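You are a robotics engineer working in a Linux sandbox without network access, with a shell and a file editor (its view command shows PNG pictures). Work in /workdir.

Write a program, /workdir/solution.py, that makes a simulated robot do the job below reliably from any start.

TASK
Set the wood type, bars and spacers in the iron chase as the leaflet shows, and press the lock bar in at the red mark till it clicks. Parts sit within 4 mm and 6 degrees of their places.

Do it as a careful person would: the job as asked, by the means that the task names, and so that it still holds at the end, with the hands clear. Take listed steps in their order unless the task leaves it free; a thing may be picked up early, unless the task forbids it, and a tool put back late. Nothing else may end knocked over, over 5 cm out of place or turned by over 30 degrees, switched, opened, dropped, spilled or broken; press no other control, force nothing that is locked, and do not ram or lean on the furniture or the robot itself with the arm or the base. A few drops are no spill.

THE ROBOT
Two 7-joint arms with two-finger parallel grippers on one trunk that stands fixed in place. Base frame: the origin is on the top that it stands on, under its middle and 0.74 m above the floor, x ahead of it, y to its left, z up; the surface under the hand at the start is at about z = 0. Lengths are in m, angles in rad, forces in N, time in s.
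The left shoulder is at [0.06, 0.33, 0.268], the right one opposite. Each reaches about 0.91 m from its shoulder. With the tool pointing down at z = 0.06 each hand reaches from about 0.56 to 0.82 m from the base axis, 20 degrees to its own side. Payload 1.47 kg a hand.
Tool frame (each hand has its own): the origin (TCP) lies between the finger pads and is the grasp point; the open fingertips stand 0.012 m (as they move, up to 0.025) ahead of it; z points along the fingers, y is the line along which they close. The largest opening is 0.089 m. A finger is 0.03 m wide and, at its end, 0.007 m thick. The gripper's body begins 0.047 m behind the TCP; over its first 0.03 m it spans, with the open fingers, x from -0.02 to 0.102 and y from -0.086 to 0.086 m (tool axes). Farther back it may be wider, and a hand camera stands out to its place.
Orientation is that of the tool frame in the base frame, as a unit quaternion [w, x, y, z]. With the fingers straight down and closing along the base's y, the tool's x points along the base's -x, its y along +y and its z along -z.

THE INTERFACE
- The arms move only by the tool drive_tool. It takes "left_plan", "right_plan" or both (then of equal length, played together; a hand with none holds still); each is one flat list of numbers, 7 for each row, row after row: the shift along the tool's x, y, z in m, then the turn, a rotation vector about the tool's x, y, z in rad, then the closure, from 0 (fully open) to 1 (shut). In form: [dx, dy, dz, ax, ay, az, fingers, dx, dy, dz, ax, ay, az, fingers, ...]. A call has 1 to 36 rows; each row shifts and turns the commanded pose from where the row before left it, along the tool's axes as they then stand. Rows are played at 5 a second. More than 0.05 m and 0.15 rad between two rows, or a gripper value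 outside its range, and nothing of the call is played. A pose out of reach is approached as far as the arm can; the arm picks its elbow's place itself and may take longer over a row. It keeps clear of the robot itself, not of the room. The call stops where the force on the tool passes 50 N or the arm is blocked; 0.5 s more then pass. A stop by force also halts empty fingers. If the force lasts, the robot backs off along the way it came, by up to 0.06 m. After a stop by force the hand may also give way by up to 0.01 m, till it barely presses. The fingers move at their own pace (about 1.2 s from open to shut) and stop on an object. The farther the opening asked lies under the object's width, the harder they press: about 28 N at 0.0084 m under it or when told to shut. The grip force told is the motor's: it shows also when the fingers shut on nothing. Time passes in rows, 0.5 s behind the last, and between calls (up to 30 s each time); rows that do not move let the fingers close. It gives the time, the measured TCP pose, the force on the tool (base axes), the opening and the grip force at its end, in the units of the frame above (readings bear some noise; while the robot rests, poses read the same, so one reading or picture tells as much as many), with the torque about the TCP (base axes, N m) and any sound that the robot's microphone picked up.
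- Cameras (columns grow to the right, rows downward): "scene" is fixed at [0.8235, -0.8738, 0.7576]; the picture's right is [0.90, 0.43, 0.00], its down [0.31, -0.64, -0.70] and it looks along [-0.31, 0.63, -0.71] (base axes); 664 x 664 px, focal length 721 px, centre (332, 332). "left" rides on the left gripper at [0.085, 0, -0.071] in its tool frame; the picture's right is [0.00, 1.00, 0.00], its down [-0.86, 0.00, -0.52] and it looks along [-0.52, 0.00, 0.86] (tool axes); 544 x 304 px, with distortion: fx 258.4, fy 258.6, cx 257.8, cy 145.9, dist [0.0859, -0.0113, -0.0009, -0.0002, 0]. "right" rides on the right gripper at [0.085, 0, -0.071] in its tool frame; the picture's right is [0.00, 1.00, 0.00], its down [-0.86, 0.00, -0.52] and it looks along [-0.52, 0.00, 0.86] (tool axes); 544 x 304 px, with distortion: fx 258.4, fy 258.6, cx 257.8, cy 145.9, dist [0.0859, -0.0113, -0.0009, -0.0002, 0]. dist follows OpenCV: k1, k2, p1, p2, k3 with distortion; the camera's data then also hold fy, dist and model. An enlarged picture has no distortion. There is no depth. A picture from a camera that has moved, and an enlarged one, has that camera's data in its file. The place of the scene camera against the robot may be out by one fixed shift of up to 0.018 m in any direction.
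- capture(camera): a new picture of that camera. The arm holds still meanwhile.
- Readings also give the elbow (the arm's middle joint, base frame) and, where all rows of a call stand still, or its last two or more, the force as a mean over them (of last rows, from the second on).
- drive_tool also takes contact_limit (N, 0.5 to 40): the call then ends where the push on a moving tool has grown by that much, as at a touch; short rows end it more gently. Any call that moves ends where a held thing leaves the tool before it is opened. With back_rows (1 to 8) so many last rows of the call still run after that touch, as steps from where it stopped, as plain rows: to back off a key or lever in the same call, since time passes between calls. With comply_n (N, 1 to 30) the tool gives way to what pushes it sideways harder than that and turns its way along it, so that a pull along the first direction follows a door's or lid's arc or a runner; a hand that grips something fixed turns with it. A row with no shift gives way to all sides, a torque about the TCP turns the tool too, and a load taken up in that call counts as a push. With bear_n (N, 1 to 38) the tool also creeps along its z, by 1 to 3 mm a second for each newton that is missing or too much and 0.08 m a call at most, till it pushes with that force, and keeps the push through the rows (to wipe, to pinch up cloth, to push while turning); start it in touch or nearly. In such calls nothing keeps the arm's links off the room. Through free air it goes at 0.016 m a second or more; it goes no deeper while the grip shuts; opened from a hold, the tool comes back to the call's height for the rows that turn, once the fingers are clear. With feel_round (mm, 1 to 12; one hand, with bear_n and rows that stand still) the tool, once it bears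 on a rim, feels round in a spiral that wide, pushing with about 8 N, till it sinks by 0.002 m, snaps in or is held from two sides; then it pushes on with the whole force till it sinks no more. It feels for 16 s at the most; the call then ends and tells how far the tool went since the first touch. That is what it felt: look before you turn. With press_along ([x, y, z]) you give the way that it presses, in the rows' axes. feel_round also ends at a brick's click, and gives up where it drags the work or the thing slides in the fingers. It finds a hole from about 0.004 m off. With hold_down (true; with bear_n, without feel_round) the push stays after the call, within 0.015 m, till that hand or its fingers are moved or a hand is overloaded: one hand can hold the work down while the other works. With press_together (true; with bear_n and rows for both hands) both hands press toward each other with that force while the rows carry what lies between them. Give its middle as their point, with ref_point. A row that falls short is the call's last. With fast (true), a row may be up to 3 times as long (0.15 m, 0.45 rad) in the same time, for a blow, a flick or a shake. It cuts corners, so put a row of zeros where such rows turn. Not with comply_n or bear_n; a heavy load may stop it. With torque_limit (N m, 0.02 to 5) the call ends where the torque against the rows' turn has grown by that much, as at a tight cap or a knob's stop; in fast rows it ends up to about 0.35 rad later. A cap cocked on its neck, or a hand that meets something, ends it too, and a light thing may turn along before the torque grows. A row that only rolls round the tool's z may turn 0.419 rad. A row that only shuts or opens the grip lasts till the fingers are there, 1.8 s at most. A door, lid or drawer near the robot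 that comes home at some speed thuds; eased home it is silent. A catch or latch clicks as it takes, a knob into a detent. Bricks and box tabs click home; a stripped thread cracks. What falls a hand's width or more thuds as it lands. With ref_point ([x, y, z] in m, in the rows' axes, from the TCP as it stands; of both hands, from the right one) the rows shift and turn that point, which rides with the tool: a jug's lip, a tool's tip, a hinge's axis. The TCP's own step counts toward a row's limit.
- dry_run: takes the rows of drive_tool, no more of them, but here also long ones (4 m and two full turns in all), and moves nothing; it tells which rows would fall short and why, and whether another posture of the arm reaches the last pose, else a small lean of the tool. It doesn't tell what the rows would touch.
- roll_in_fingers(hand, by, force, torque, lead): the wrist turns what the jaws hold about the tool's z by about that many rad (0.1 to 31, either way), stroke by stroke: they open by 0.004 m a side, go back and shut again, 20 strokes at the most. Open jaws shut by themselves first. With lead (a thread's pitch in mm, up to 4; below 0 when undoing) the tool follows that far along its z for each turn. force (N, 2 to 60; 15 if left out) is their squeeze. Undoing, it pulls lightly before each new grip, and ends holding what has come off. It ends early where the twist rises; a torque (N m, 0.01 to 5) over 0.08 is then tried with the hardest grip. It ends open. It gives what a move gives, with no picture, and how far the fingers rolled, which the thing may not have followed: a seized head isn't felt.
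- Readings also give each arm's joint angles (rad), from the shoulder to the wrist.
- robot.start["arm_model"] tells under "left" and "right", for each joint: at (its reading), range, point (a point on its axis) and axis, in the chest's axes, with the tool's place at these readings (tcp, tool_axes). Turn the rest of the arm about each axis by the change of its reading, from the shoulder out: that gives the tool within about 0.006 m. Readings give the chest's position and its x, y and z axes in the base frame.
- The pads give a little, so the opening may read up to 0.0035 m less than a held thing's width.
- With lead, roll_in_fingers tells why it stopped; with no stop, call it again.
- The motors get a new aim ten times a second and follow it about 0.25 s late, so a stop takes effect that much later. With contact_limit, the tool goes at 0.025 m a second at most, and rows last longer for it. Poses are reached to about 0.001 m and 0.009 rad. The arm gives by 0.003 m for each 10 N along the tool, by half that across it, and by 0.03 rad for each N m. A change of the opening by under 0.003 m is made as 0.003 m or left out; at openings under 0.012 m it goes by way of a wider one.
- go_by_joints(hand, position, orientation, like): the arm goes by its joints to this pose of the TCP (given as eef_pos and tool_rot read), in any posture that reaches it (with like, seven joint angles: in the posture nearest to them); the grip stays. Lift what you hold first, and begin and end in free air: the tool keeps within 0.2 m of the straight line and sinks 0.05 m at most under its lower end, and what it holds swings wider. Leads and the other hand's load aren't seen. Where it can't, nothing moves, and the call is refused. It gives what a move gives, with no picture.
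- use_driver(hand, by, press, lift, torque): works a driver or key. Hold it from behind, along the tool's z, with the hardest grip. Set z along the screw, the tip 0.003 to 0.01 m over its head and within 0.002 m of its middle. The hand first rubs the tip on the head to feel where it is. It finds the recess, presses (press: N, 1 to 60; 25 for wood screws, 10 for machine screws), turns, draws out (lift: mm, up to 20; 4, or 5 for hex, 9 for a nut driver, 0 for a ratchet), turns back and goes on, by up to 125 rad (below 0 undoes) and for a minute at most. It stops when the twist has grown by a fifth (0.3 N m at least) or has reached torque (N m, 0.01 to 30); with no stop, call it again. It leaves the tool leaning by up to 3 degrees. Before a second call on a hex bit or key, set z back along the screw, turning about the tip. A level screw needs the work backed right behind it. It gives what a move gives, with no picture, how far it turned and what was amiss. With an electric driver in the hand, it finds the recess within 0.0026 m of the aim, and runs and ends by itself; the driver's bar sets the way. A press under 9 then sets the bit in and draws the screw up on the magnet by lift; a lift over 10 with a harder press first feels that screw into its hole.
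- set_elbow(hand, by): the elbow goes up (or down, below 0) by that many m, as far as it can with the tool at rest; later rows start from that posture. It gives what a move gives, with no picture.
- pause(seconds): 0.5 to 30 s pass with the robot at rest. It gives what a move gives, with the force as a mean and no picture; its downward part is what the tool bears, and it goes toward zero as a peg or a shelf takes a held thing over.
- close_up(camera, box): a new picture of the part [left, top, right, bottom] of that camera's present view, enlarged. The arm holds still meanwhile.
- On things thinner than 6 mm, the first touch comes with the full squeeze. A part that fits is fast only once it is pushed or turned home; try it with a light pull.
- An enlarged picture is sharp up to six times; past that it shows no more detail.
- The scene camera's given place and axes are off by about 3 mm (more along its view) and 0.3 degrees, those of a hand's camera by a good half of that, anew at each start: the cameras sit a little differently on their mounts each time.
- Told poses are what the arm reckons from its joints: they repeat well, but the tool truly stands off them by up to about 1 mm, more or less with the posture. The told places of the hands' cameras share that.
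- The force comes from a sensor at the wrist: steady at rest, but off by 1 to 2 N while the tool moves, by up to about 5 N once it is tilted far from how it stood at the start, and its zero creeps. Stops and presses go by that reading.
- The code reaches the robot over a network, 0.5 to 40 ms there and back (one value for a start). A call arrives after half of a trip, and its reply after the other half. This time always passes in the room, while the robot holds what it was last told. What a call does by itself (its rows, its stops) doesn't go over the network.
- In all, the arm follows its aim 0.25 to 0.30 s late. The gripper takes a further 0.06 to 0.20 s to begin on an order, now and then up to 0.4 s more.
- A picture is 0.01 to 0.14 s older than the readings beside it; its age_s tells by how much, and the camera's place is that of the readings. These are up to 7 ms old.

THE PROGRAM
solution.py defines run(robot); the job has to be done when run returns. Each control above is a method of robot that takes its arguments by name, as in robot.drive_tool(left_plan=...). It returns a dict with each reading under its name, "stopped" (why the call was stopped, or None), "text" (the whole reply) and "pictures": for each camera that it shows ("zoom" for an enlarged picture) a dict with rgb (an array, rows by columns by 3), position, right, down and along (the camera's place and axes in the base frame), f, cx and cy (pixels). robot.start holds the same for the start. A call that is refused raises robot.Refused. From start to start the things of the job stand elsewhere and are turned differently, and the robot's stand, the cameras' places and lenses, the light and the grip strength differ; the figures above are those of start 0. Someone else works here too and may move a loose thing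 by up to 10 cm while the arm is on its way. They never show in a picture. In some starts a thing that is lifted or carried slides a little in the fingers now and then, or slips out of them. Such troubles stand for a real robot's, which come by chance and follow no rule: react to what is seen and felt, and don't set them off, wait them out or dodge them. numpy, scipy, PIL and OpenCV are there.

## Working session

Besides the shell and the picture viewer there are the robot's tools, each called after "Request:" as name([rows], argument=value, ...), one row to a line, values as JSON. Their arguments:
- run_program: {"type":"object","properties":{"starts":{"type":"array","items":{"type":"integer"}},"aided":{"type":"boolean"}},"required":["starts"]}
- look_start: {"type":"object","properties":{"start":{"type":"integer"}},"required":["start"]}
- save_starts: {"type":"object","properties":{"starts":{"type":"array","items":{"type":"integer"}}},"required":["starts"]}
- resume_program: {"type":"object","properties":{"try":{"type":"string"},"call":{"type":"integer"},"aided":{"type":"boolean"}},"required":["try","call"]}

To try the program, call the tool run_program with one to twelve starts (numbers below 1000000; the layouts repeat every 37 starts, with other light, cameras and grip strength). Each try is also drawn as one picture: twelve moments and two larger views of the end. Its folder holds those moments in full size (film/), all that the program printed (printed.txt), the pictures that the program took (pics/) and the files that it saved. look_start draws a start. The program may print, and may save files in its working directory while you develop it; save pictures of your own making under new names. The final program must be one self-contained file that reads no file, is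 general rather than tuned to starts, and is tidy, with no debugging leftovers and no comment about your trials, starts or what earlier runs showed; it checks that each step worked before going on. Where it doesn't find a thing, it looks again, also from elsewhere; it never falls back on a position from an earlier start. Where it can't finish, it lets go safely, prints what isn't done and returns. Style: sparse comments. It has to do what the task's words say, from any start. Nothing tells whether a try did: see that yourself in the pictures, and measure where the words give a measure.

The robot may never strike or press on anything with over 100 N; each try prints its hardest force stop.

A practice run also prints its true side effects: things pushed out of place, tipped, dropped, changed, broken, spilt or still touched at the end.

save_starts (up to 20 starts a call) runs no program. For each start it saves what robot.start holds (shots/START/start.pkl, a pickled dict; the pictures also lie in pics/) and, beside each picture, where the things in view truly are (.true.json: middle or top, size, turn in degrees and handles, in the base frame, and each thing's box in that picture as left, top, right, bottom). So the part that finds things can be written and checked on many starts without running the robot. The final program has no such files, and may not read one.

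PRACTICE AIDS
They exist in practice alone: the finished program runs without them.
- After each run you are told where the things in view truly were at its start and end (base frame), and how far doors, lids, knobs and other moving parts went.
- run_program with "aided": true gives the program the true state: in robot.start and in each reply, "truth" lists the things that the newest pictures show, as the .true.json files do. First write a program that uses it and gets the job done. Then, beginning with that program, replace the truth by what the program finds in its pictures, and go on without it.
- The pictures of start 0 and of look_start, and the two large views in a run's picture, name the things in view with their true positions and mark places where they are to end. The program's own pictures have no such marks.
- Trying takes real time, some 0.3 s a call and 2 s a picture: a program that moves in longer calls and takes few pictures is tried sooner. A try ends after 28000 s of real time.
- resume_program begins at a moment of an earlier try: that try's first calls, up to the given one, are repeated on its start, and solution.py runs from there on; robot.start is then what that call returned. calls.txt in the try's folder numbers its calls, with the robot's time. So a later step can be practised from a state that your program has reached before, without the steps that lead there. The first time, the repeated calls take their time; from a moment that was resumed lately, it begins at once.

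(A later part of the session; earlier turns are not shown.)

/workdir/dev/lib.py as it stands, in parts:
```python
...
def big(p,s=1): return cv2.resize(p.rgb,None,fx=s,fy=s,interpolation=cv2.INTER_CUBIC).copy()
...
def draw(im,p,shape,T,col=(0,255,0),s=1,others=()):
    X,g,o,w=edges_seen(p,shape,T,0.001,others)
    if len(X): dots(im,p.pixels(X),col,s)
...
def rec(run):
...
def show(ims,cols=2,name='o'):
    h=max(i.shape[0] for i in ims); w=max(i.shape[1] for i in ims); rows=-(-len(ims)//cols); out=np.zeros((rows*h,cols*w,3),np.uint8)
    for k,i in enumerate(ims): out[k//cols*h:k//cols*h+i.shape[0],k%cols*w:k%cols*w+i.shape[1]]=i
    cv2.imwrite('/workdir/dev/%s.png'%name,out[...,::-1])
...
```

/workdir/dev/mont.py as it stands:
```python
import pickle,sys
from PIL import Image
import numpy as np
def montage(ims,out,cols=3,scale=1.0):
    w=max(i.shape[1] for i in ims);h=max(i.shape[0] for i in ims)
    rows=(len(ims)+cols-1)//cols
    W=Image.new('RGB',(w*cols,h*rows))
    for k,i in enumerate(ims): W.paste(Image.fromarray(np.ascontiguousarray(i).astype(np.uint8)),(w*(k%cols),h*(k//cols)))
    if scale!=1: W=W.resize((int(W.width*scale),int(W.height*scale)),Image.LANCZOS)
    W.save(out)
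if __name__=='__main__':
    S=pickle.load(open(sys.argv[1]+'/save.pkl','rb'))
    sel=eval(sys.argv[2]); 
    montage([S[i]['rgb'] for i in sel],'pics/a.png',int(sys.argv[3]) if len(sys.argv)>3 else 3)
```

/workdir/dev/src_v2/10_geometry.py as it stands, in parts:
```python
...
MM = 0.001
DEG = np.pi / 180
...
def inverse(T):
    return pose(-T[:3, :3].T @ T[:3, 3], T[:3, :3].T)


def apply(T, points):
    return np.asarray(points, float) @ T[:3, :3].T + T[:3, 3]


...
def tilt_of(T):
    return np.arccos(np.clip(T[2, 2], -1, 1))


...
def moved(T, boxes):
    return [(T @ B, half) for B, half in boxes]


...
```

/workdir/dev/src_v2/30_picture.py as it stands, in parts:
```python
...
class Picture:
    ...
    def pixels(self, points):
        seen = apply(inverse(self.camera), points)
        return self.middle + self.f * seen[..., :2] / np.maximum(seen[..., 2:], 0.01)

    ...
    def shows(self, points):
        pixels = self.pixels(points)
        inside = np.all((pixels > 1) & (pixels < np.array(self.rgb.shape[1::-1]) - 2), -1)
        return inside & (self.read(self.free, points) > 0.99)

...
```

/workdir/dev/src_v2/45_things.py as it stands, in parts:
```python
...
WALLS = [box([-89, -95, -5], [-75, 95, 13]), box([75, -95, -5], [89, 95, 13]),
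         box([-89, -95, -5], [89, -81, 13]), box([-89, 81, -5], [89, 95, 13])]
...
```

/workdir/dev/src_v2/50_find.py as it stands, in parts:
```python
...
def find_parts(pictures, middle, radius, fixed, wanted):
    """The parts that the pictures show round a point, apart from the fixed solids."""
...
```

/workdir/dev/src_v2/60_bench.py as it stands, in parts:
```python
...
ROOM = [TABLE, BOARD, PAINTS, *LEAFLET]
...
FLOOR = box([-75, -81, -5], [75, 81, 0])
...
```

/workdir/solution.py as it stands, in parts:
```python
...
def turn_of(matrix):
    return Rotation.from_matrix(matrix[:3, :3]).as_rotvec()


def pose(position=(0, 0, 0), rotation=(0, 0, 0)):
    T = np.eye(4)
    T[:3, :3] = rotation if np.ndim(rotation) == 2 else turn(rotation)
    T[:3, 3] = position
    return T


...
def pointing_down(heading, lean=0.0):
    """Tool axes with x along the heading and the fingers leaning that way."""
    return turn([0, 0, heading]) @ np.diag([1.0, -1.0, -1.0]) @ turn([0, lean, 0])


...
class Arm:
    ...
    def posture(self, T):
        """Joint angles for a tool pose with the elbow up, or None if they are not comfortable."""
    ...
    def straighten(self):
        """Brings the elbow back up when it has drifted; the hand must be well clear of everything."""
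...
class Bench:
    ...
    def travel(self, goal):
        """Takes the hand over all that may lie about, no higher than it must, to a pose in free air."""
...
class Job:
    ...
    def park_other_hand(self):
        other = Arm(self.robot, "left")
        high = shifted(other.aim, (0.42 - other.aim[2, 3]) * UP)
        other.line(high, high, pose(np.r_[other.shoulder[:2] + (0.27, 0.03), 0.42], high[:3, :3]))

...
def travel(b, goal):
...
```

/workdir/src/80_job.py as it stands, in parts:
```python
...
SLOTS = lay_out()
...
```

```bash
cd /workdir; echo == 9; grep -A14 "took out 9" runs/017_start9/log.txt | cut -c1-260; grep "inspect 16/16" runs/017_start9/log.txt | cut -c1-400; echo == 13; grep -A32 "drop E" runs/017_start13/log.txt | cut -c1-230
```

```text
== 9
   CHAOS took out 9 I with 12 set, to [ -35. -160.  -12.]
#739 t=1194 SLOT 12 T(160,30,7 t0 0.81) loose 4 TRUE-EST [-0.1  0.  -0.2] yaw 1 tilt 0
   #745 picked T open 63 width 45.0 read 44.9 lean 0 TRUE-EST [-0.1 -0.2 -0.2] yaw 0 tilt 0
   #747 held [0. 0. 0.] [0. 0. 0.] 0.99 TRUE-EST [-0.2 -0.4 -0.2] yaw 0 tilt 0
   #752 released [  0.1 -10.9   0.1] [0.  0.  0.2]
   #758 pushed 12 back [0.1 1.8] opening 0
   #762 inspect 13/13 I(-2.8,2.3,-0.1|0.76) T(0.2,0.9,0.2|0.96) TRUE-EST [-1.2 -0.4 -0.4] yaw -0 tilt 0 
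#766 t=1233 SLOT 13 S(-129,97,7 t0 0.78) loose 3 TRUE-EST [-0.2  0.1 -0.2] yaw 0 tilt 0
   #772 picked S open 63 width 45.0 read 44.9 lean 0 TRUE-EST [-0.4  0.  -0.2] yaw 0 tilt 0
   #774 held [0. 0. 0.] [0. 0. 0.] 0.80 TRUE-EST [-0.2  0.  -0.7] yaw 0 tilt 0
   #780 released [ -1.6 -11.2   0.7] [-0.2  0.2  0.1]
   #786 pushed 13 back [-1.6  1.5] opening 0
   #790 inspect 14/14 ba(0.2,1.4,0.2|0.57) I(-3.4,2.1,-0.1|0.55) S(-0.5,1.0,-0.7|0.87) TRUE-EST [ 0.3 -0.3 -0.4] yaw 1 tilt 0 
#794 t=1274 SLOT 14 bar(230,-38,4 t0 0.79) loose 2 TRUE-EST [-1.1  0.2 -0.2] yaw 0 tilt 0
   #800 picked bar open 34 width 16.0 read 16.1 lean 0 TRUE-EST [-0.7  0.2 -0.2] yaw 0 tilt 0
   #845 inspect 16/16 ba(-0.5,0.7,0.0|0.93) sp(-0.9,0.9,0.0|0.98) N(-0.7,1.1,0.0|0.94) sp(1.0,0.9,0.0|0.98) E(-0.2,0.9,0.0|0.94) P(-0.3,0.8,0.1|0.95) O(0.6,1.0,-0.2|0.93) ba(0.2,1.4,0.2|0.52) O(-0.7,1.8,-0.2|0.96) I(-3.3,2.1,-0.0|0.56) D(-0.8,1.6,-0.0|0.98) U(-0.7,1.4,-0.1|0.97) T(-0.6,1.2,-0.0|0.95) S(-0.2,1.4,-0.4|0.91) ba(-0.4,1.9,-0.2|0.63) lo(-0.1,0.3,-0.1|0.89) TRUE-EST [-0.2 -1.  -1.8] yaw 
   #856 inspect 16/16 ba(-0.3,0.5,-0.0|0.89) sp(-0.6,0.5,0.1|0.92) N(-0.6,0.8,-0.0|0.91) sp(0.9,0.6,0.0|0.93) E(-0.2,0.5,0.0|0.88) P(-0.3,0.4,0.0|0.93) O(0.6,0.8,-0.5|0.87) ba(0.2,1.4,0.2|0.45) O(-0.5,1.8,-0.4|0.93) I(-3.2,2.1,0.1|0.53) D(-0.7,1.6,-0.1|0.96) U(-0.7,1.6,-0.1|0.97) T(-0.5,1.3,0.0|0.95) S(-0.3,1.5,-0.5|0.88) ba(-0.4,1.9,-0.2|0.60) lo(-0.2,0.2,-0.0|0.87) TRUE-EST [-0.1 -1.1 -2.3] yaw 
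== 13
   CHAOS drop E row 8 at [-30.7  36.7  63.7]
   #182 lower TROUBLE the hand was stopped on its way
#187 round [-30.8  36.6   0. ] 12 bar(-230,-88,4 t0 0.80) bar(-230,-37,4 t0 0.78) S(-199,105,7 t0 0.80) lock(230,-88,6 t0 0.80) T(160,31,7 t0 0.84) spacer(217,44,4 t0 0.83) O(343,139,7 t0 0.82) D(220,120,6 t0 0.82) U(-342,-24,7 t0
   #191 inspect 3/3 N(0.1,0.1,0.1|0.93) TRUE-EST [-0.6 -0.3  0.3] yaw -0 tilt 0 
#191 recovered
#195 round [320.  15.   0.] 11 bar(-230,-88,4 t0 0.80) bar(-230,-37,4 t0 0.78) S(-199,105,7 t0 0.80) lock(230,-88,6 t0 0.80) T(160,31,7 t0 0.84) D(220,120,6 t0 0.82) U(-342,-24,7 t0 0.75) I(-280,7,7 t0 0.80) P(-131,47,7 t0 0.57) O
#199 round [170.  15.   0.] 12 bar(-230,-88,4 t0 0.80) bar(-230,-37,4 t0 0.78) S(-199,105,7 t0 0.80) U(-342,-24,7 t0 0.75) I(-280,7,7 t0 0.80) P(-131,47,7 t0 0.57) O(-228,31,7 t0 0.63) O(343,139,7 t0 0.83) lock(230,-88,6 t0 0.74) 
#203 round [-170.   15.    0.] 13 bar(-230,-88,4 t0 0.80) bar(-230,-37,4 t0 0.78) U(-342,-24,7 t0 0.75) O(343,139,7 t0 0.83) lock(230,-88,6 t0 0.74) D(221,119,7 t0 0.71) T(160,31,7 t0 0.80) spacer(217,44,4 t0 0.77) P(-131,47,7 t0 
      #209 go_by    [0.1, 0.3, 0.0]
#212 round [-320.   15.    0.] 13 bar(-230,-88,4 t0 0.80) bar(-230,-37,4 t0 0.78) O(343,139,7 t0 0.83) lock(230,-88,6 t0 0.74) D(221,119,7 t0 0.71) T(160,31,7 t0 0.80) spacer(217,44,4 t0 0.77) S(-200,105,7 t0 0.79) P(-131,47,7 t0 
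#216 round [-0.2  0.2  0. ] 13 bar(-230,-88,4 t0 0.80) bar(-230,-37,4 t0 0.78) O(343,139,7 t0 0.83) lock(230,-88,6 t0 0.74) D(221,119,7 t0 0.71) T(160,31,7 t0 0.80) spacer(217,44,4 t0 0.77) S(-200,105,7 t0 0.79) P(-131,47,7 t0 0.6
#220 round [-0.2  0.2 30. ] 14 bar(-230,-88,4 t0 0.80) bar(-230,-37,4 t0 0.78) O(343,139,7 t0 0.83) lock(230,-88,6 t0 0.74) D(221,119,7 t0 0.71) T(160,31,7 t0 0.80) spacer(217,44,4 t0 0.77) S(-200,105,7 t0 0.79) P(-131,47,7 t0 0.6
#224 round [-450.   30.    0.] 14 bar(-230,-88,4 t0 0.80) bar(-230,-37,4 t0 0.78) O(343,139,7 t0 0.83) lock(230,-88,6 t0 0.74) D(221,119,7 t0 0.71) T(160,31,7 t0 0.80) spacer(217,44,4 t0 0.77) S(-200,105,7 t0 0.79) P(-131,47,7 t0 
#228 round [430.   0.   0.] 14 bar(-230,-88,4 t0 0.80) bar(-230,-37,4 t0 0.78) lock(230,-88,6 t0 0.74) D(221,119,7 t0 0.71) T(160,31,7 t0 0.80) spacer(217,44,4 t0 0.77) S(-200,105,7 t0 0.79) P(-131,47,7 t0 0.69) I(-96,63,14 t14 0.
#232 round [ 300. -170.    0.] 14 bar(-230,-88,4 t0 0.80) bar(-230,-37,4 t0 0.78) lock(230,-88,6 t0 0.74) D(221,119,7 t0 0.71) T(160,31,7 t0 0.80) spacer(217,44,4 t0 0.77) S(-200,105,7 t0 0.79) P(-131,47,7 t0 0.69) I(-96,63,14 t14
#236 round [ 100. -200.    0.] 14 bar(-230,-88,4 t0 0.80) bar(-230,-37,4 t0 0.78) lock(230,-88,6 t0 0.74) D(221,119,7 t0 0.71) T(160,31,7 t0 0.80) spacer(217,44,4 t0 0.77) S(-200,105,7 t0 0.79) P(-131,47,7 t0 0.69) I(-96,63,14 t14
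#240 round [-100. -200.    0.] 14 bar(-230,-88,4 t0 0.80) bar(-230,-37,4 t0 0.78) lock(230,-88,6 t0 0.74) D(221,119,7 t0 0.71) T(160,31,7 t0 0.80) spacer(217,44,4 t0 0.77) S(-200,105,7 t0 0.79) P(-131,47,7 t0 0.69) I(-96,63,14 t14
   #244 look TROUBLE the arm does not reach its aim
   #248 look TROUBLE the arm does not reach its aim
   #252 look TROUBLE the arm does not reach its aim
   #256 look TROUBLE the arm does not reach its aim
   #260 look TROUBLE the arm does not reach its aim
   #264 look TROUBLE the arm does not reach its aim
   #268 look TROUBLE the arm does not reach its aim
   #272 look TROUBLE the arm does not reach its aim
   #276 look TROUBLE the arm does not reach its aim
   #280 look TROUBLE the arm does not reach its aim
   #284 look TROUBLE the arm does not reach its aim
   #288 look TROUBLE the arm does not reach its aim
   #292 look TROUBLE the arm does not reach its aim
   #296 look TROUBLE the arm does not reach its aim
   #300 look TROUBLE the arm does not reach its aim
   #304 look TROUBLE the arm does not reach its aim
```

```bash
cd /workdir/dev; python3 - <<'E'
from lib import *
R,P,S,D=rec('017_start13')
for i in range(237,249):
    n,k,r=R[i]
    if 'right_eef_pos' in r: print(i,n,len(k.get('right_plan',[]))//7,r['right_eef_pos'],r['right_joint angles'],r['stopped'],[l for l in r['text'].split('\n') if 'short' in l or 'reach' in l or 'clear' in l])
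ims=[]
def add(run,i):
    R,P,S,D=rec(run); i=max(k for k in P if k<=i); p=P[i]; ims.append(cv2.resize(p.rgb,None,fx=640/p.rgb.shape[1],fy=640/p.rgb.shape[1]))
add('017_start13',189);add('017_start13',191);add('017_start9',762);add('017_start14',516);add('017_start5',700);add('017_start15',500);add('017_start18',538);add('017_start19',482)
show(ims,2)
E
```

```text
237 drive_tool 8 [0.351, -0.3188, 0.2093] [-0.061, -0.789, 0.227, 2.787, -0.052, 0.967, 0.925] None []
239 drive_tool 7 [0.2406, -0.429, 0.2093] [-0.248, -1.367, -0.122, 3.007, -0.251, 1.276, 0.545] None []
241 drive_tool 8 [0.2002, -0.3331, 0.2093] [-0.002, -1.684, 0.244, 3.03, 0.061, 1.609, 0.787] None ["right hand out of reach, approached as far as the arm can: row 5 (row 5: the arm would meet the robot's body; short by 0.026 m and 0.0 rad)"]
242 drive_tool 9 [0.2002, -0.333, 0.2093] [-0.003, -1.682, 0.243, 3.03, 0.061, 1.607, 0.785] None ["right hand out of reach, approached as far as the arm can: row 1 (row 1: the arm would meet the robot's body; short by 0.01 m and 0.0 rad)"]
243 drive_tool 9 [0.2002, -0.3331, 0.2093] [-0.003, -1.682, 0.243, 3.03, 0.061, 1.607, 0.785] None ["right hand out of reach, approached as far as the arm can: row 1 (row 1: the arm would meet the robot's body; short by 0.01 m and 0.0 rad)"]
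244 drive_tool 9 [0.2002, -0.333, 0.2093] [-0.003, -1.682, 0.243, 3.03, 0.061, 1.607, 0.785] None ["right hand out of reach, approached as far as the arm can: row 1 (row 1: the arm would meet the robot's body; short by 0.01 m and 0.0 rad)"]
245 drive_tool 8 [0.2002, -0.3331, 0.2093] [-0.005, -1.681, 0.248, 3.03, 0.063, 1.607, 0.792] None ["right hand out of reach, approached as far as the arm can: row 1 (row 1: the arm would meet the robot's body; short by 0.009 m and 0.087 rad)"]
246 drive_tool 8 [0.2002, -0.333, 0.2092] [-0.005, -1.681, 0.246, 3.03, 0.063, 1.607, 0.792] None ["right hand out of reach, approached as far as the arm can: row 1 (row 1: the arm would meet the robot's body; short by 0.01 m and 0.105 rad)"]
247 drive_tool 8 [0.2002, -0.3331, 0.2092] [-0.005, -1.681, 0.246, 3.03, 0.063, 1.607, 0.792] None ["right hand out of reach, approached as far as the arm can: row 1 (row 1: the arm would meet the robot's body; short by 0.01 m and 0.105 rad)"]
248 drive_tool 8 [0.2002, -0.3331, 0.2092] [-0.005, -1.681, 0.246, 3.03, 0.063, 1.607, 0.792] None ["right hand out of reach, approached as far as the arm can: row 1 (row 1: the arm would meet the robot's body; short by 0.01 m and 0.105 rad)"]
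```

View /workdir/dev/o.png

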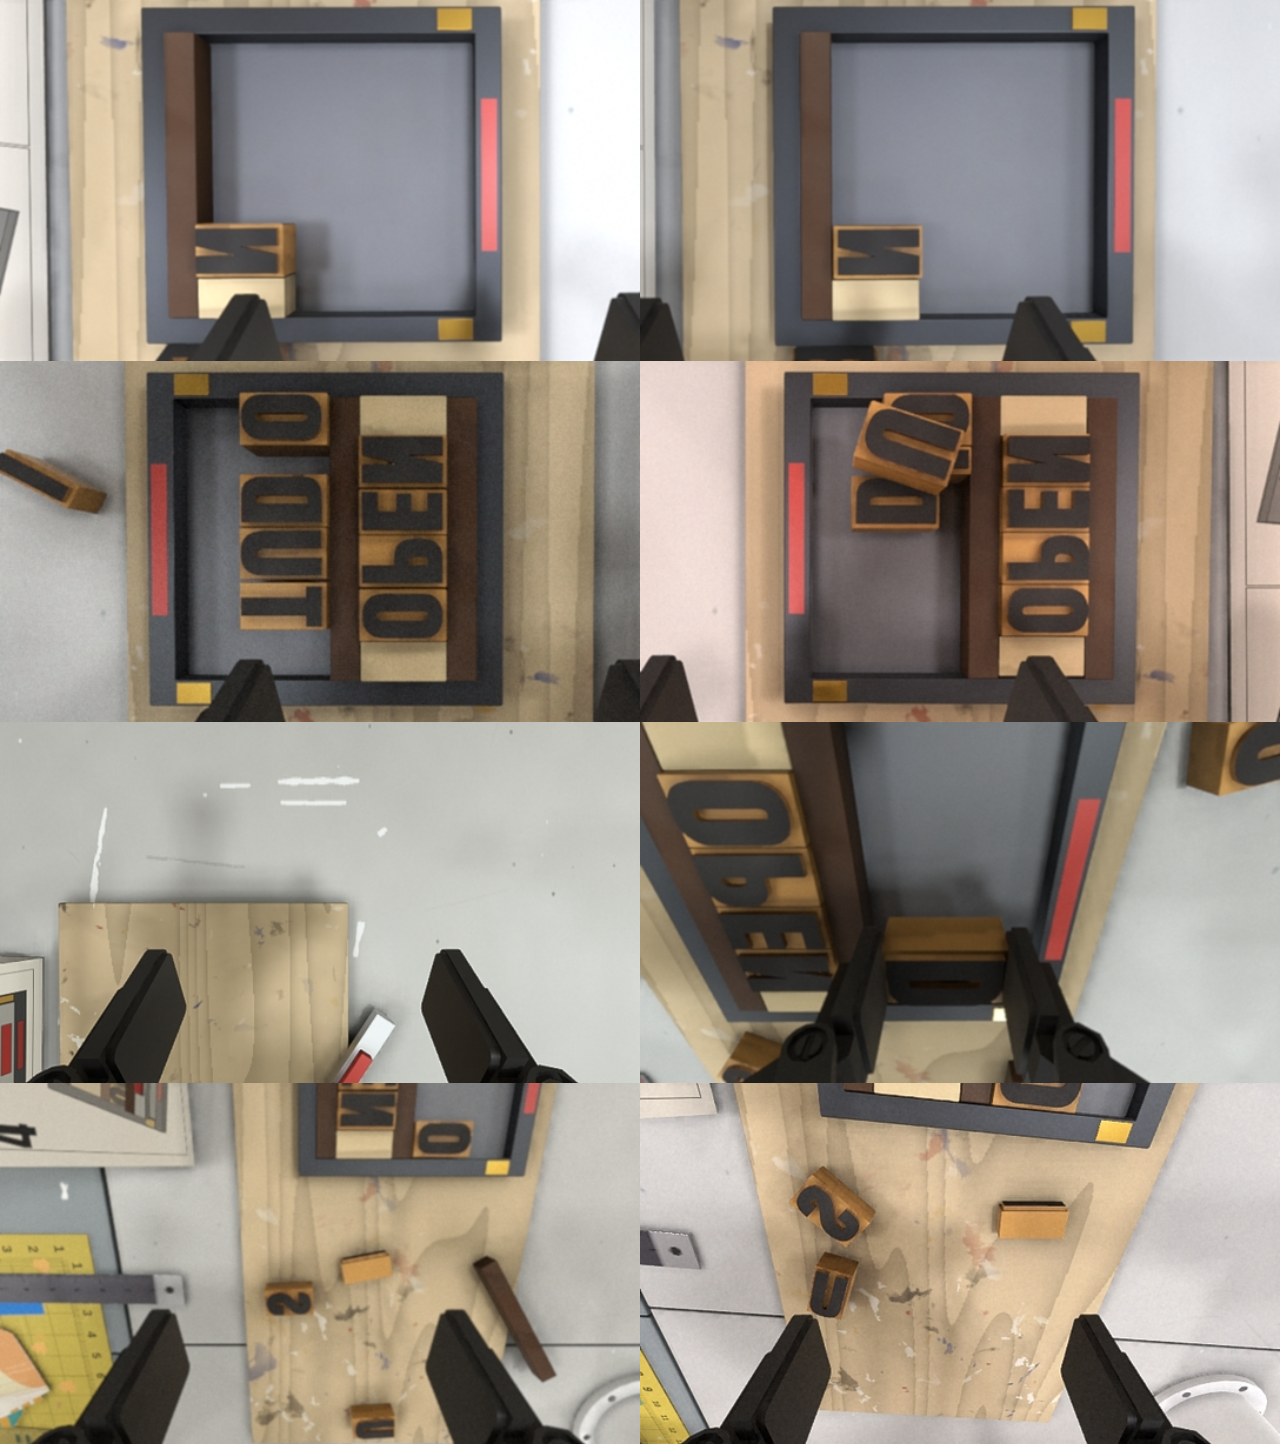

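```bash
cd /workdir/dev; cat > k1.py <<'E'
# replay looks: k1.py RUN FROM TO name
from lib import *
import lib
run,a,b,name=sys.argv[1],int(sys.argv[2]),int(sys.argv[3]),sys.argv[4]
R,P,S,D=rec(run)
T=[t for i,(n,k,r) in R.items() if a-4<=i<=b for t in r.get('truth') or [] if t['name'].endswith(name)]
C=S[min(S)]['room']; tr=T[-1] if len(sys.argv)<6 else min(T,key=lambda t:np.linalg.norm(apply(inverse(C),t['centre'])[:2]*1e3-eval(sys.argv[5])))
c=np.array(tr['centre']); print('truth',apply(inverse(C),c)*1e3,tr['yaw'],tr['tilt'])
def txt(p): return '%s d=%s tilt %.0f sc %.2f'%(p.kind.name,C[:3,:3].T@(p.place-c)*1e3,tilt_of(p.T)/DEG,p.score)
_po=lib.part_of; _g=lib.grow; _t=lib.tumbled; V=[False]
def po(name,top,picture,pictures,fixed,others):
    V[0]=np.linalg.norm((top[:3,3]-c)[:2])<0.035
    if V[0]: print('   seed',name,C[:3,:3].T@(top[:3,3]-c)*1e3,end=' ')
    r=_po(name,top,picture,pictures,fixed,others)
    if V[0]: print('=>',txt(r) if r else None)
    return r
def g(*a):
    r=_g(*a)
    if V[0]: print('[',txt(r),']',end=' ')
    return r
def t(*a):
    r=_t(*a)
    if V[0]: print('[',txt(r),']',end=' ')
    return r
lib.part_of,lib.grow,lib.tumbled=po,g,t
ims=[]
for L in D['looks']:
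    if not a<=L['n']<=b: continue
    pics=[P[i] for i in sorted(P) if i<=L['n']][-L['count']:] if L['count'] else []
    vis=[bool(p.shows(c[None])[0]) for p in pics]
    if not any(vis): continue
    fixed=moved(L['room'],ROOM)+moved(L['chase'],[FLOOR,*WALLS])+[s for i,T in L['set'] for s in moved(T,SLOTS[i].kind.solids)]
    target=L['target']; middle=np.r_[target[:2],max(L['chase'][2,3]+15*MM,target[2]+8*MM)]
    print('look',L['n'],apply(inverse(C),target)*1e3,vis)
    found=find_parts(pics,middle,L['distance'],fixed,lambda x:apply(inverse(C),x)[...,1]<0.2)
    near_=[p for p in found if np.linalg.norm(p.place-c)<0.035]
    print('  found',[txt(p) for p in near_])
    for p in pics:
        im=big(p,2)
        for q in near_: draw(im,p,q.kind.shape,q.T,s=2)
        u=(p.pixels(c[None])[0]*2).astype(int); im=np.pad(im,((130,130),(130,130),(0,0)))
        if 0<=u[0]<im.shape[1]-260 and 0<=u[1]<im.shape[0]-260: ims.append(im[u[1]:u[1]+260,u[0]:u[0]+260])
if ims: show(ims[:10],5)
E
python3 k1.py 017_start13 185 222 " e"; cp o.png /tmp/a.png;  python3 k1.py 017_start14 508 560 " u"; cp o.png /tmp/b.png; python3 k1.py 017_start18 535 570 " i"; cp o.png /tmp/c.png; python3 -c "
import cv2,numpy as np
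ims=[cv2.imread('/tmp/%s.png'%k) for k in 'abc']; cv2.imwrite('o.png',np.vstack(ims))"
```

```text
truth [-104.06   62.93   14.88] -45.0 61
look 187 [-30.77  36.61   0.03] [True, True]
   seed P [-28.53 -17.87   0.16] [ P d=[-26.63 -15.76  -7.43] tilt 4 sc 0.60 ] => P d=[-26.71 -15.84  -8.37] tilt 0 sc 0.57
   seed P [-28.53 -15.04   0.16] [ P d=[-26.63 -15.76  -7.43] tilt 4 sc 0.60 ] => P d=[-26.71 -15.83  -8.37] tilt 0 sc 0.57
  found ['P d=[-26.71 -15.84  -8.37] tilt 0 sc 0.57']
look 203 [-170.   15.    0.] [True, True]
   seed P [-26.35 -16.8    0.17] [ P d=[-26.46 -16.08  -7.25] tilt 1 sc 0.72 ] => P d=[-26.7  -15.83  -8.37] tilt 0 sc 0.69
   seed block [-5.15 -1.24  0.17] [ block d=[-4.01 -0.   -1.8 ] tilt 172 sc 0.57 ] => block d=[-4.01 -0.   -1.8 ] tilt 172 sc 0.57
  found ['P d=[-26.7  -15.83  -8.37] tilt 0 sc 0.69', 'block d=[-4.01 -0.   -1.8 ] tilt 172 sc 0.57']
look 207 [-108.07   62.93   13.07] [True, True]
   seed P [-26.63 -14.15   6.2 ] [ P d=[-26.76 -15.69  -7.78] tilt 2 sc 0.71 ] => P d=[-26.72 -15.74  -8.37] tilt 0 sc 0.69
   seed I [12.96  0.01  6.2 ] [ I d=[ 8.3   0.31 -0.76] tilt 14 sc 0.48 ] => I d=[ 8.3   0.31 -0.76] tilt 14 sc 0.48
   seed T [15.79  0.01  6.2 ] [ T d=[12.4   1.68 -2.44] tilt 2 sc 0.33 ] => None
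   seed T [ 18.63 -14.13   6.2 ] [ T d=[ 19.59 -17.19  10.73] tilt 11 sc 0.17 ] => None
   seed block [-4.01 -0.    6.2 ] [ block d=[-6.75  0.02 -1.03] tilt 87 sc 0.57 ] => block d=[-7.65  0.53 -6.47] tilt 90 sc 0.47
  found ['P d=[-26.72 -15.74  -8.37] tilt 0 sc 0.69', 'I d=[ 8.3   0.31 -0.76] tilt 14 sc 0.48']
look 216 [-0.22  0.16  0.05] [False, True]
   seed P [-29.11 -14.74   0.17] [ P d=[-26.84 -15.49  -7.35] tilt 6 sc 0.73 ] => P d=[-26.98 -15.6   -8.38] tilt 0 sc 0.62
  found ['P d=[-26.98 -15.6   -8.38] tilt 0 sc 0.62']
look 220 [-0.22  0.16 30.05] [True, False]
   seed T [ 30.28 -11.89  23.17] [ T d=[32.44 -6.73 19.67] tilt 19 sc 0.23 ] => None
   seed P [-14.97 -11.91  23.17] [ P d=[-26.25 -15.53  -6.99] tilt 3 sc 0.69 ] => P d=[-26.71 -15.48  -8.37] tilt 0 sc 0.66
   seed block [ 0.58 -4.83 23.17] [ block d=[-15.52  -8.34 -12.88] tilt 90 sc 0.36 ] => None
  found ['P d=[-26.71 -15.48  -8.37] tilt 0 sc 0.66']
truth [-39.97 -32.77  34.98] -63.0 0
look 512 [ 14.51 -34.41   0.08] [True, True]
   seed T [-26.14 -20.01 -19.9 ] [ T d=[-26.39 -19.68 -22.52] tilt 10 sc 0.23 ] => None
   seed I [ 14.88  26.65 -19.9 ] [ I d=[ 13.89  25.49 -16.89] tilt 13 sc 0.46 ] => None
  found []
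look 521 [-38.73 -19.71  11.58] [True, True]
   seed I [ -1.59  -6.73 -15.39] [ I d=[-7.24  1.59  0.65] tilt 1 sc 0.60 ] => I d=[-6.98  1.56 -0.39] tilt 0 sc 0.58
   seed U [  4.07   7.41 -15.39] [ U d=[-0.77  2.06  0.97] tilt 8 sc 0.70 ] => U d=[-0.77  2.06  0.97] tilt 8 sc 0.70
   seed T [-27.05 -20.87 -15.39] [ I d=[-25.59 -21.1  -10.34] tilt 15 sc 0.20 ] => None
   seed T [ -0.18 -30.78 -15.39] [ I d=[ -2.34 -27.   -38.59] tilt 8 sc 0.27 ] => None
   seed T [-12.91 -26.53 -15.39] [ I d=[-15.1  -27.35  -6.83] tilt 5 sc 0.28 ] => None
   seed T [ -0.17  25.79 -15.39] [ T d=[  3.84  25.84 -37.42] tilt 1 sc 0.06 ] => None
  found ['U d=[-0.77  2.06  0.97] tilt 8 sc 0.70']
look 530 [170.  15.   0.] [True, True]
   seed P [ -9.25 -32.8  -19.89] [ E d=[  5.72 -36.21 -14.21] tilt 7 sc 0.12 ] => None
  found []
look 542 [0.23 0.04 0.08] [True, True]
   seed U [-12.14 -13.85 -19.89] [ U d=[-2.54 -3.27 -3.44] tilt 5 sc 0.57 ] => U d=[-2.54 -3.27 -3.44] tilt 5 sc 0.57
  found ['U d=[-2.54 -3.27 -3.44] tilt 5 sc 0.57']
look 546 [-8.36 -5.48 19.42] [True, True]
   seed U [ 3.31 -6.65 -7.55] [ U d=[0.02 0.26 1.16] tilt 3 sc 0.72 ] => U d=[0.02 0.26 1.16] tilt 3 sc 0.72
   seed P [ -9.42 -30.68  -7.55] [ P d=[-14.86 -25.33 -12.12] tilt 22 sc 0.37 ] => None
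  found ['U d=[0.02 0.26 1.16] tilt 3 sc 0.72']
look 550 [ 0.23  0.04 30.08] [True, True]
   seed U [-2.24  1.71  3.11] [ U d=[-0.07 -0.17 -0.4 ] tilt 3 sc 0.69 ] => U d=[-0.07 -0.17 -0.4 ] tilt 3 sc 0.69
   seed I [-31.94  -8.19   3.11] [ I d=[-32.74 -10.    -2.16] tilt 16 sc 0.45 ] => None
   seed T [-30.52   4.54   3.11] [ I d=[-32.3    4.41  -5.57] tilt 5 sc 0.44 ] => None
   seed T [30.29  5.94  3.11] [ T d=[29.22  7.22  4.44] tilt 16 sc 0.28 ] => None
   seed I [30.29  0.29  3.11] [ S d=[ 25.23  -3.67 -21.28] tilt 13 sc 0.28 ] => None
   seed T [-23.45 -25.16   3.11] [ T d=[-31.57 -24.43 -16.06] tilt 19 sc 0.18 ] => None
   seed T [ 28.87 -15.27   3.11] [ I d=[ 27.49 -14.85  -9.81] tilt 18 sc 0.39 ] => None
  found ['U d=[-0.07 -0.17 -0.4 ] tilt 3 sc 0.69']
look 554 [ 6.13 23.07 46.14] [True, True]
   seed P [-4.82 21.91 19.16] [ S d=[-1.11 20.77 11.72] tilt 6 sc 0.29 ] => None
   seed I [  2.24 -24.76  19.16] [ P d=[ 13.4  -16.35  20.68] tilt 12 sc 0.28 ] => None
   seed P [-10.48   2.11  19.16] [ P d=[-15.46   4.25   2.33] tilt 14 sc 0.34 ] => None
   seed P [-3.41 20.49 19.16] [ P d=[-9.34 17.21 -0.67] tilt 12 sc 0.28 ] => None
   seed P [-9.07  6.35 19.16] [ P d=[-11.62   2.26   1.81] tilt 3 sc 0.41 ] => None
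   seed T [ 23.46 -17.69  19.16] [ T d=[32.74 -8.39 21.17] tilt 7 sc 0.28 ] => None
   seed I [ 9.32 -0.72 19.16] [ I d=[ 6.75 -2.38  2.46] tilt 3 sc 0.60 ] => I d=[ 6.75 -2.38  2.46] tilt 3 sc 0.60
   seed I [13.56  6.35 19.16] [ I d=[8.69 4.27 1.38] tilt 6 sc 0.53 ] => I d=[ 7.17  2.43 -0.39] tilt 0 sc 0.52
  found ['I d=[ 6.75 -2.38  2.46] tilt 3 sc 0.60']
look 558 [-33.22 -35.15  37.44] [True, True]
   seed U [-0.32  1.87 10.46] [ U d=[-0.09 -0.51  0.3 ] tilt 2 sc 0.75 ] => U d=[-0.09 -0.51  0.3 ] tilt 2 sc 0.75
   seed T [ -0.33 -34.9   10.46] [ T d=[ -2.29 -30.71  10.3 ] tilt 11 sc 0.28 ] => None
   seed I [-32.85 -10.85  10.46] [ I d=[-34.87 -12.78   1.49] tilt 10 sc 0.34 ] => None
   seed I [27.96 -3.79 10.46] [ I d=[ 28.34  -3.36 -20.38] tilt 3 sc 0.77 ] => None
   seed I [-28.61   1.87  10.46] [ I d=[-20.23   4.98  19.29] tilt 15 sc 0.33 ] => None
   seed I [30.79 -0.97 10.46] [ I d=[ 28.34  -3.34 -20.41] tilt 3 sc 0.78 ] => None
   seed I [26.55 20.25 10.46] [ T d=[ 19.14  19.74 -14.07] tilt 10 sc 0.20 ] => None
   seed T [-17.3  -26.41  10.46] [ T d=[-19.82 -25.85  -7.67] tilt 6 sc 0.21 ] => None
   seed T [-21.54 -22.17  10.46] [ D d=[-19.57 -16.54  11.04] tilt 2 sc 0.08 ] => None
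  found ['U d=[-0.09 -0.51  0.3 ] tilt 2 sc 0.75']
truth [-172.29   32.09    1.68] -65.0 90
look 538 [-125.78    9.89    0.12] [True, True]
   seed block [ 2.69  1.87 13.45] [ block d=[-2.04  0.36 -3.16] tilt 95 sc 0.82 ] => None
   seed block [ 2.68 -3.78 13.45] [ block d=[-2.03  0.36 -3.16] tilt 95 sc 0.82 ] => None
  found []
look 554 [-170.   15.    0.] [True, True]
   seed block [ 2.31  2.71 13.45] [ block d=[-0.92  0.43 -5.51] tilt 102 sc 0.82 ] => None
   seed block [ 0.89 -4.36 13.45] [ block d=[-1.26  0.3  -3.8 ] tilt 102 sc 0.82 ] => None
  found []
look 562 [-0.13 -0.12  0.13] [True, True]
   seed block [ 8.14  1.84 13.45] [ block d=[-2.36  0.59 -2.12] tilt 81 sc 0.83 ] => None
   seed block [ 8.13 -9.47 13.45] [ E d=[1.24 0.7  5.33] tilt 87 sc 0.32 ] => None
  found []
look 566 [-0.13 -0.12 30.13] [True, True]
   seed block [23.7   6.08 36.45] [ I d=[0.95 0.8  2.15] tilt 93 sc 0.86 ] => I d=[0.05 0.55 0.33] tilt 90 sc 0.79
   seed block [ 23.68 -16.55  36.45] [ block d=[-3.03  0.57 -2.55] tilt 80 sc 0.83 ] => None
  found ['I d=[0.05 0.55 0.33] tilt 90 sc 0.79']
look 570 [-172.24   32.64    2.  ] [True, True]
   seed block [-7.02  1.97 13.45] [ T d=[-2.13 -0.32 -4.06] tilt 79 sc 0.58 ] => None
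   seed block [-5.61 -2.27 13.45] [ T d=[-2.11 -0.28 -4.12] tilt 79 sc 0.58 ] => None
  found []
```

View /workdir/dev/o.png

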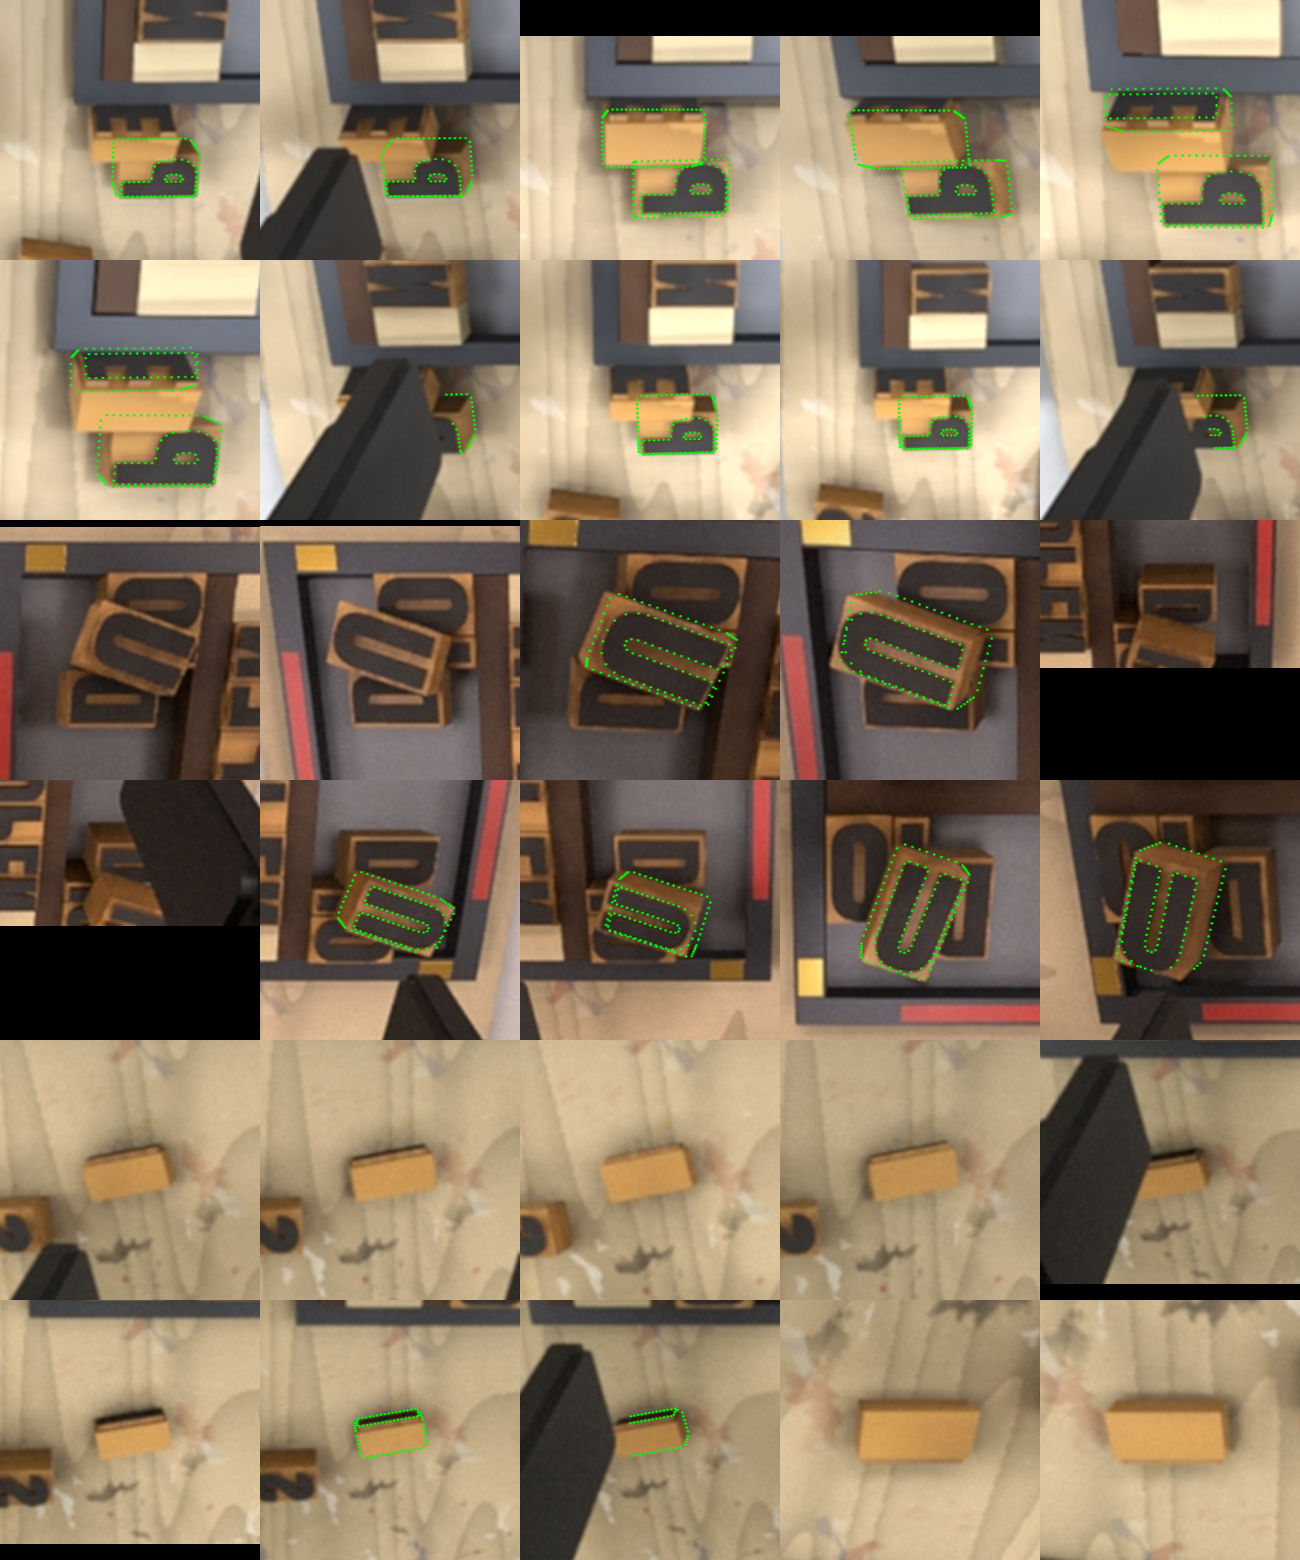

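```bash
cd /workdir/dev; cat ../src/*.py > ../solution.py; cat >> ../solution.py <<'E'

import pickle
def run(robot):
    job=Job(robot); job.park_other_hand(); arm=job.arm; b=job.bench; out=[]
    b.travel(pose([0.45,-0.33,0.25],pointing_down(0))); arm.straighten()
    for az,z,h,lean in product((-40,0,30,60,90),(0.03,0.12,0.21,0.33),(0,90,180,270),(0,30)):
        d=np.array([np.cos(az*DEG),np.sin(az*DEG),0]); R=pointing_down((az+h)*DEG,lean*DEG)
        Ts=[pose(np.r_[arm.shoulder[:2],z]+r*d,R) for r in np.arange(0.42,0.08,-0.015)]
        if arm.posture(Ts[0]) is None: continue
        way=arm.way(arm.aim,Ts[0],0.04,True); way=[way[i] for i in sorted({int(x) for x in np.linspace(0,len(way)-1,10)})]
        P=way+Ts[1:]; plan=[]
        for A,B in zip([arm.aim]+P,P):
            row=inverse(A)@B; plan+=[*row[:3,3],*turn_of(row),0]
        try: t=robot.dry_run(right_plan=[float(x) for x in plan])['text']
        except robot.Refused as e: t='REF '+str(e)
        out.append((az,z,h,lean,len(way),Ts,t))
    pickle.dump((robot.start,out),open('probe.pkl','wb')); print(out[0][-1][:600])
E
```

```text
(no output)
```

Request:
run_program(starts=[0], aided=true)

```text
start 0: the program ran to its end; ended at 17 s after 122 calls; force stops 0; side effects: none; picture: runs/018_start0/film.png
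truly, at the start (base frame, m): furniture bar middle [0.331, -0.178, 0.018], turned -45.0 degrees; blank spacer middle [0.696, -0.371, 0.018], turned -145.0 degrees; poster letter o middle [0.811, -0.46, 0.021], turned -123.0 degrees; poster letter p middle [0.442, -0.162, 0.021], turned 179.0 degrees; poster letter e middle [0.375, -0.059, 0.021], turned -102.0 degrees; poster letter n middle [0.769, -0.525, 0.021], turned -48.0 degrees; blank spacer middle [0.703, -0.454, 0.018], turned -39.0 degrees; furniture bar middle [0.656, -0.503, 0.018], turned -45.0 degrees; poster letter s middle [0.506, -0.129, 0.021], turned 88.0 degrees; poster letter t middle [0.645, -0.423, 0.021], turned 84.0 degrees; poster letter u middle [0.435, -0.077, 0.021], turned -41.0 degrees; poster letter d middle [0.757, -0.4, 0.021], turned -42.0 degrees; poster letter i middle [0.298, -0.034, 0.021], turned 137.0 degrees; poster letter o middle [0.368, -0.139, 0.021], turned -168.0 degrees; furniture bar middle [0.315, -0.244, 0.018], turned 131.0 degrees; lock bar middle [0.608, -0.553, 0.02], turned -62.0 degrees
truly, at the end (base frame, m): furniture bar middle [0.331, -0.178, 0.018], turned -45.0 degrees; blank spacer middle [0.696, -0.371, 0.018], turned -145.0 degrees; poster letter o middle [0.811, -0.46, 0.021], turned -123.0 degrees; poster letter p middle [0.442, -0.162, 0.021], turned 179.0 degrees; poster letter e middle [0.375, -0.059, 0.021], turned -102.0 degrees; poster letter n middle [0.769, -0.525, 0.021], turned -48.0 degrees; blank spacer middle [0.703, -0.454, 0.018], turned -39.0 degrees; furniture bar middle [0.656, -0.503, 0.018], turned -45.0 degrees; poster letter s middle [0.506, -0.129, 0.021], turned 88.0 degrees; poster letter t middle [0.645, -0.423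, 0.021], turned 84.0 degrees; poster letter u middle [0.435, -0.077, 0.021], turned -41.0 degrees; poster letter d middle [0.757, -0.4, 0.021], turned -42.0 degrees; poster letter i middle [0.298, -0.034, 0.021], turned 137.0 degrees; poster letter o middle [0.368, -0.139, 0.021], turned -168.0 degrees; furniture bar middle [0.315, -0.244, 0.018], turned 131.0 degrees; lock bar middle [0.608, -0.553, 0.02], turned -62.0 degrees
right hand would fall short: row 25, 26, 27, 28, 29, 30, 31 (row 25: the arm would meet the robot's body; short by 0.008 m and 0.0 rad; no clear posture reaches the last pose from here; it does with the tool turned by [0.332, 0.401, 0.0] rad about the base axes)
```

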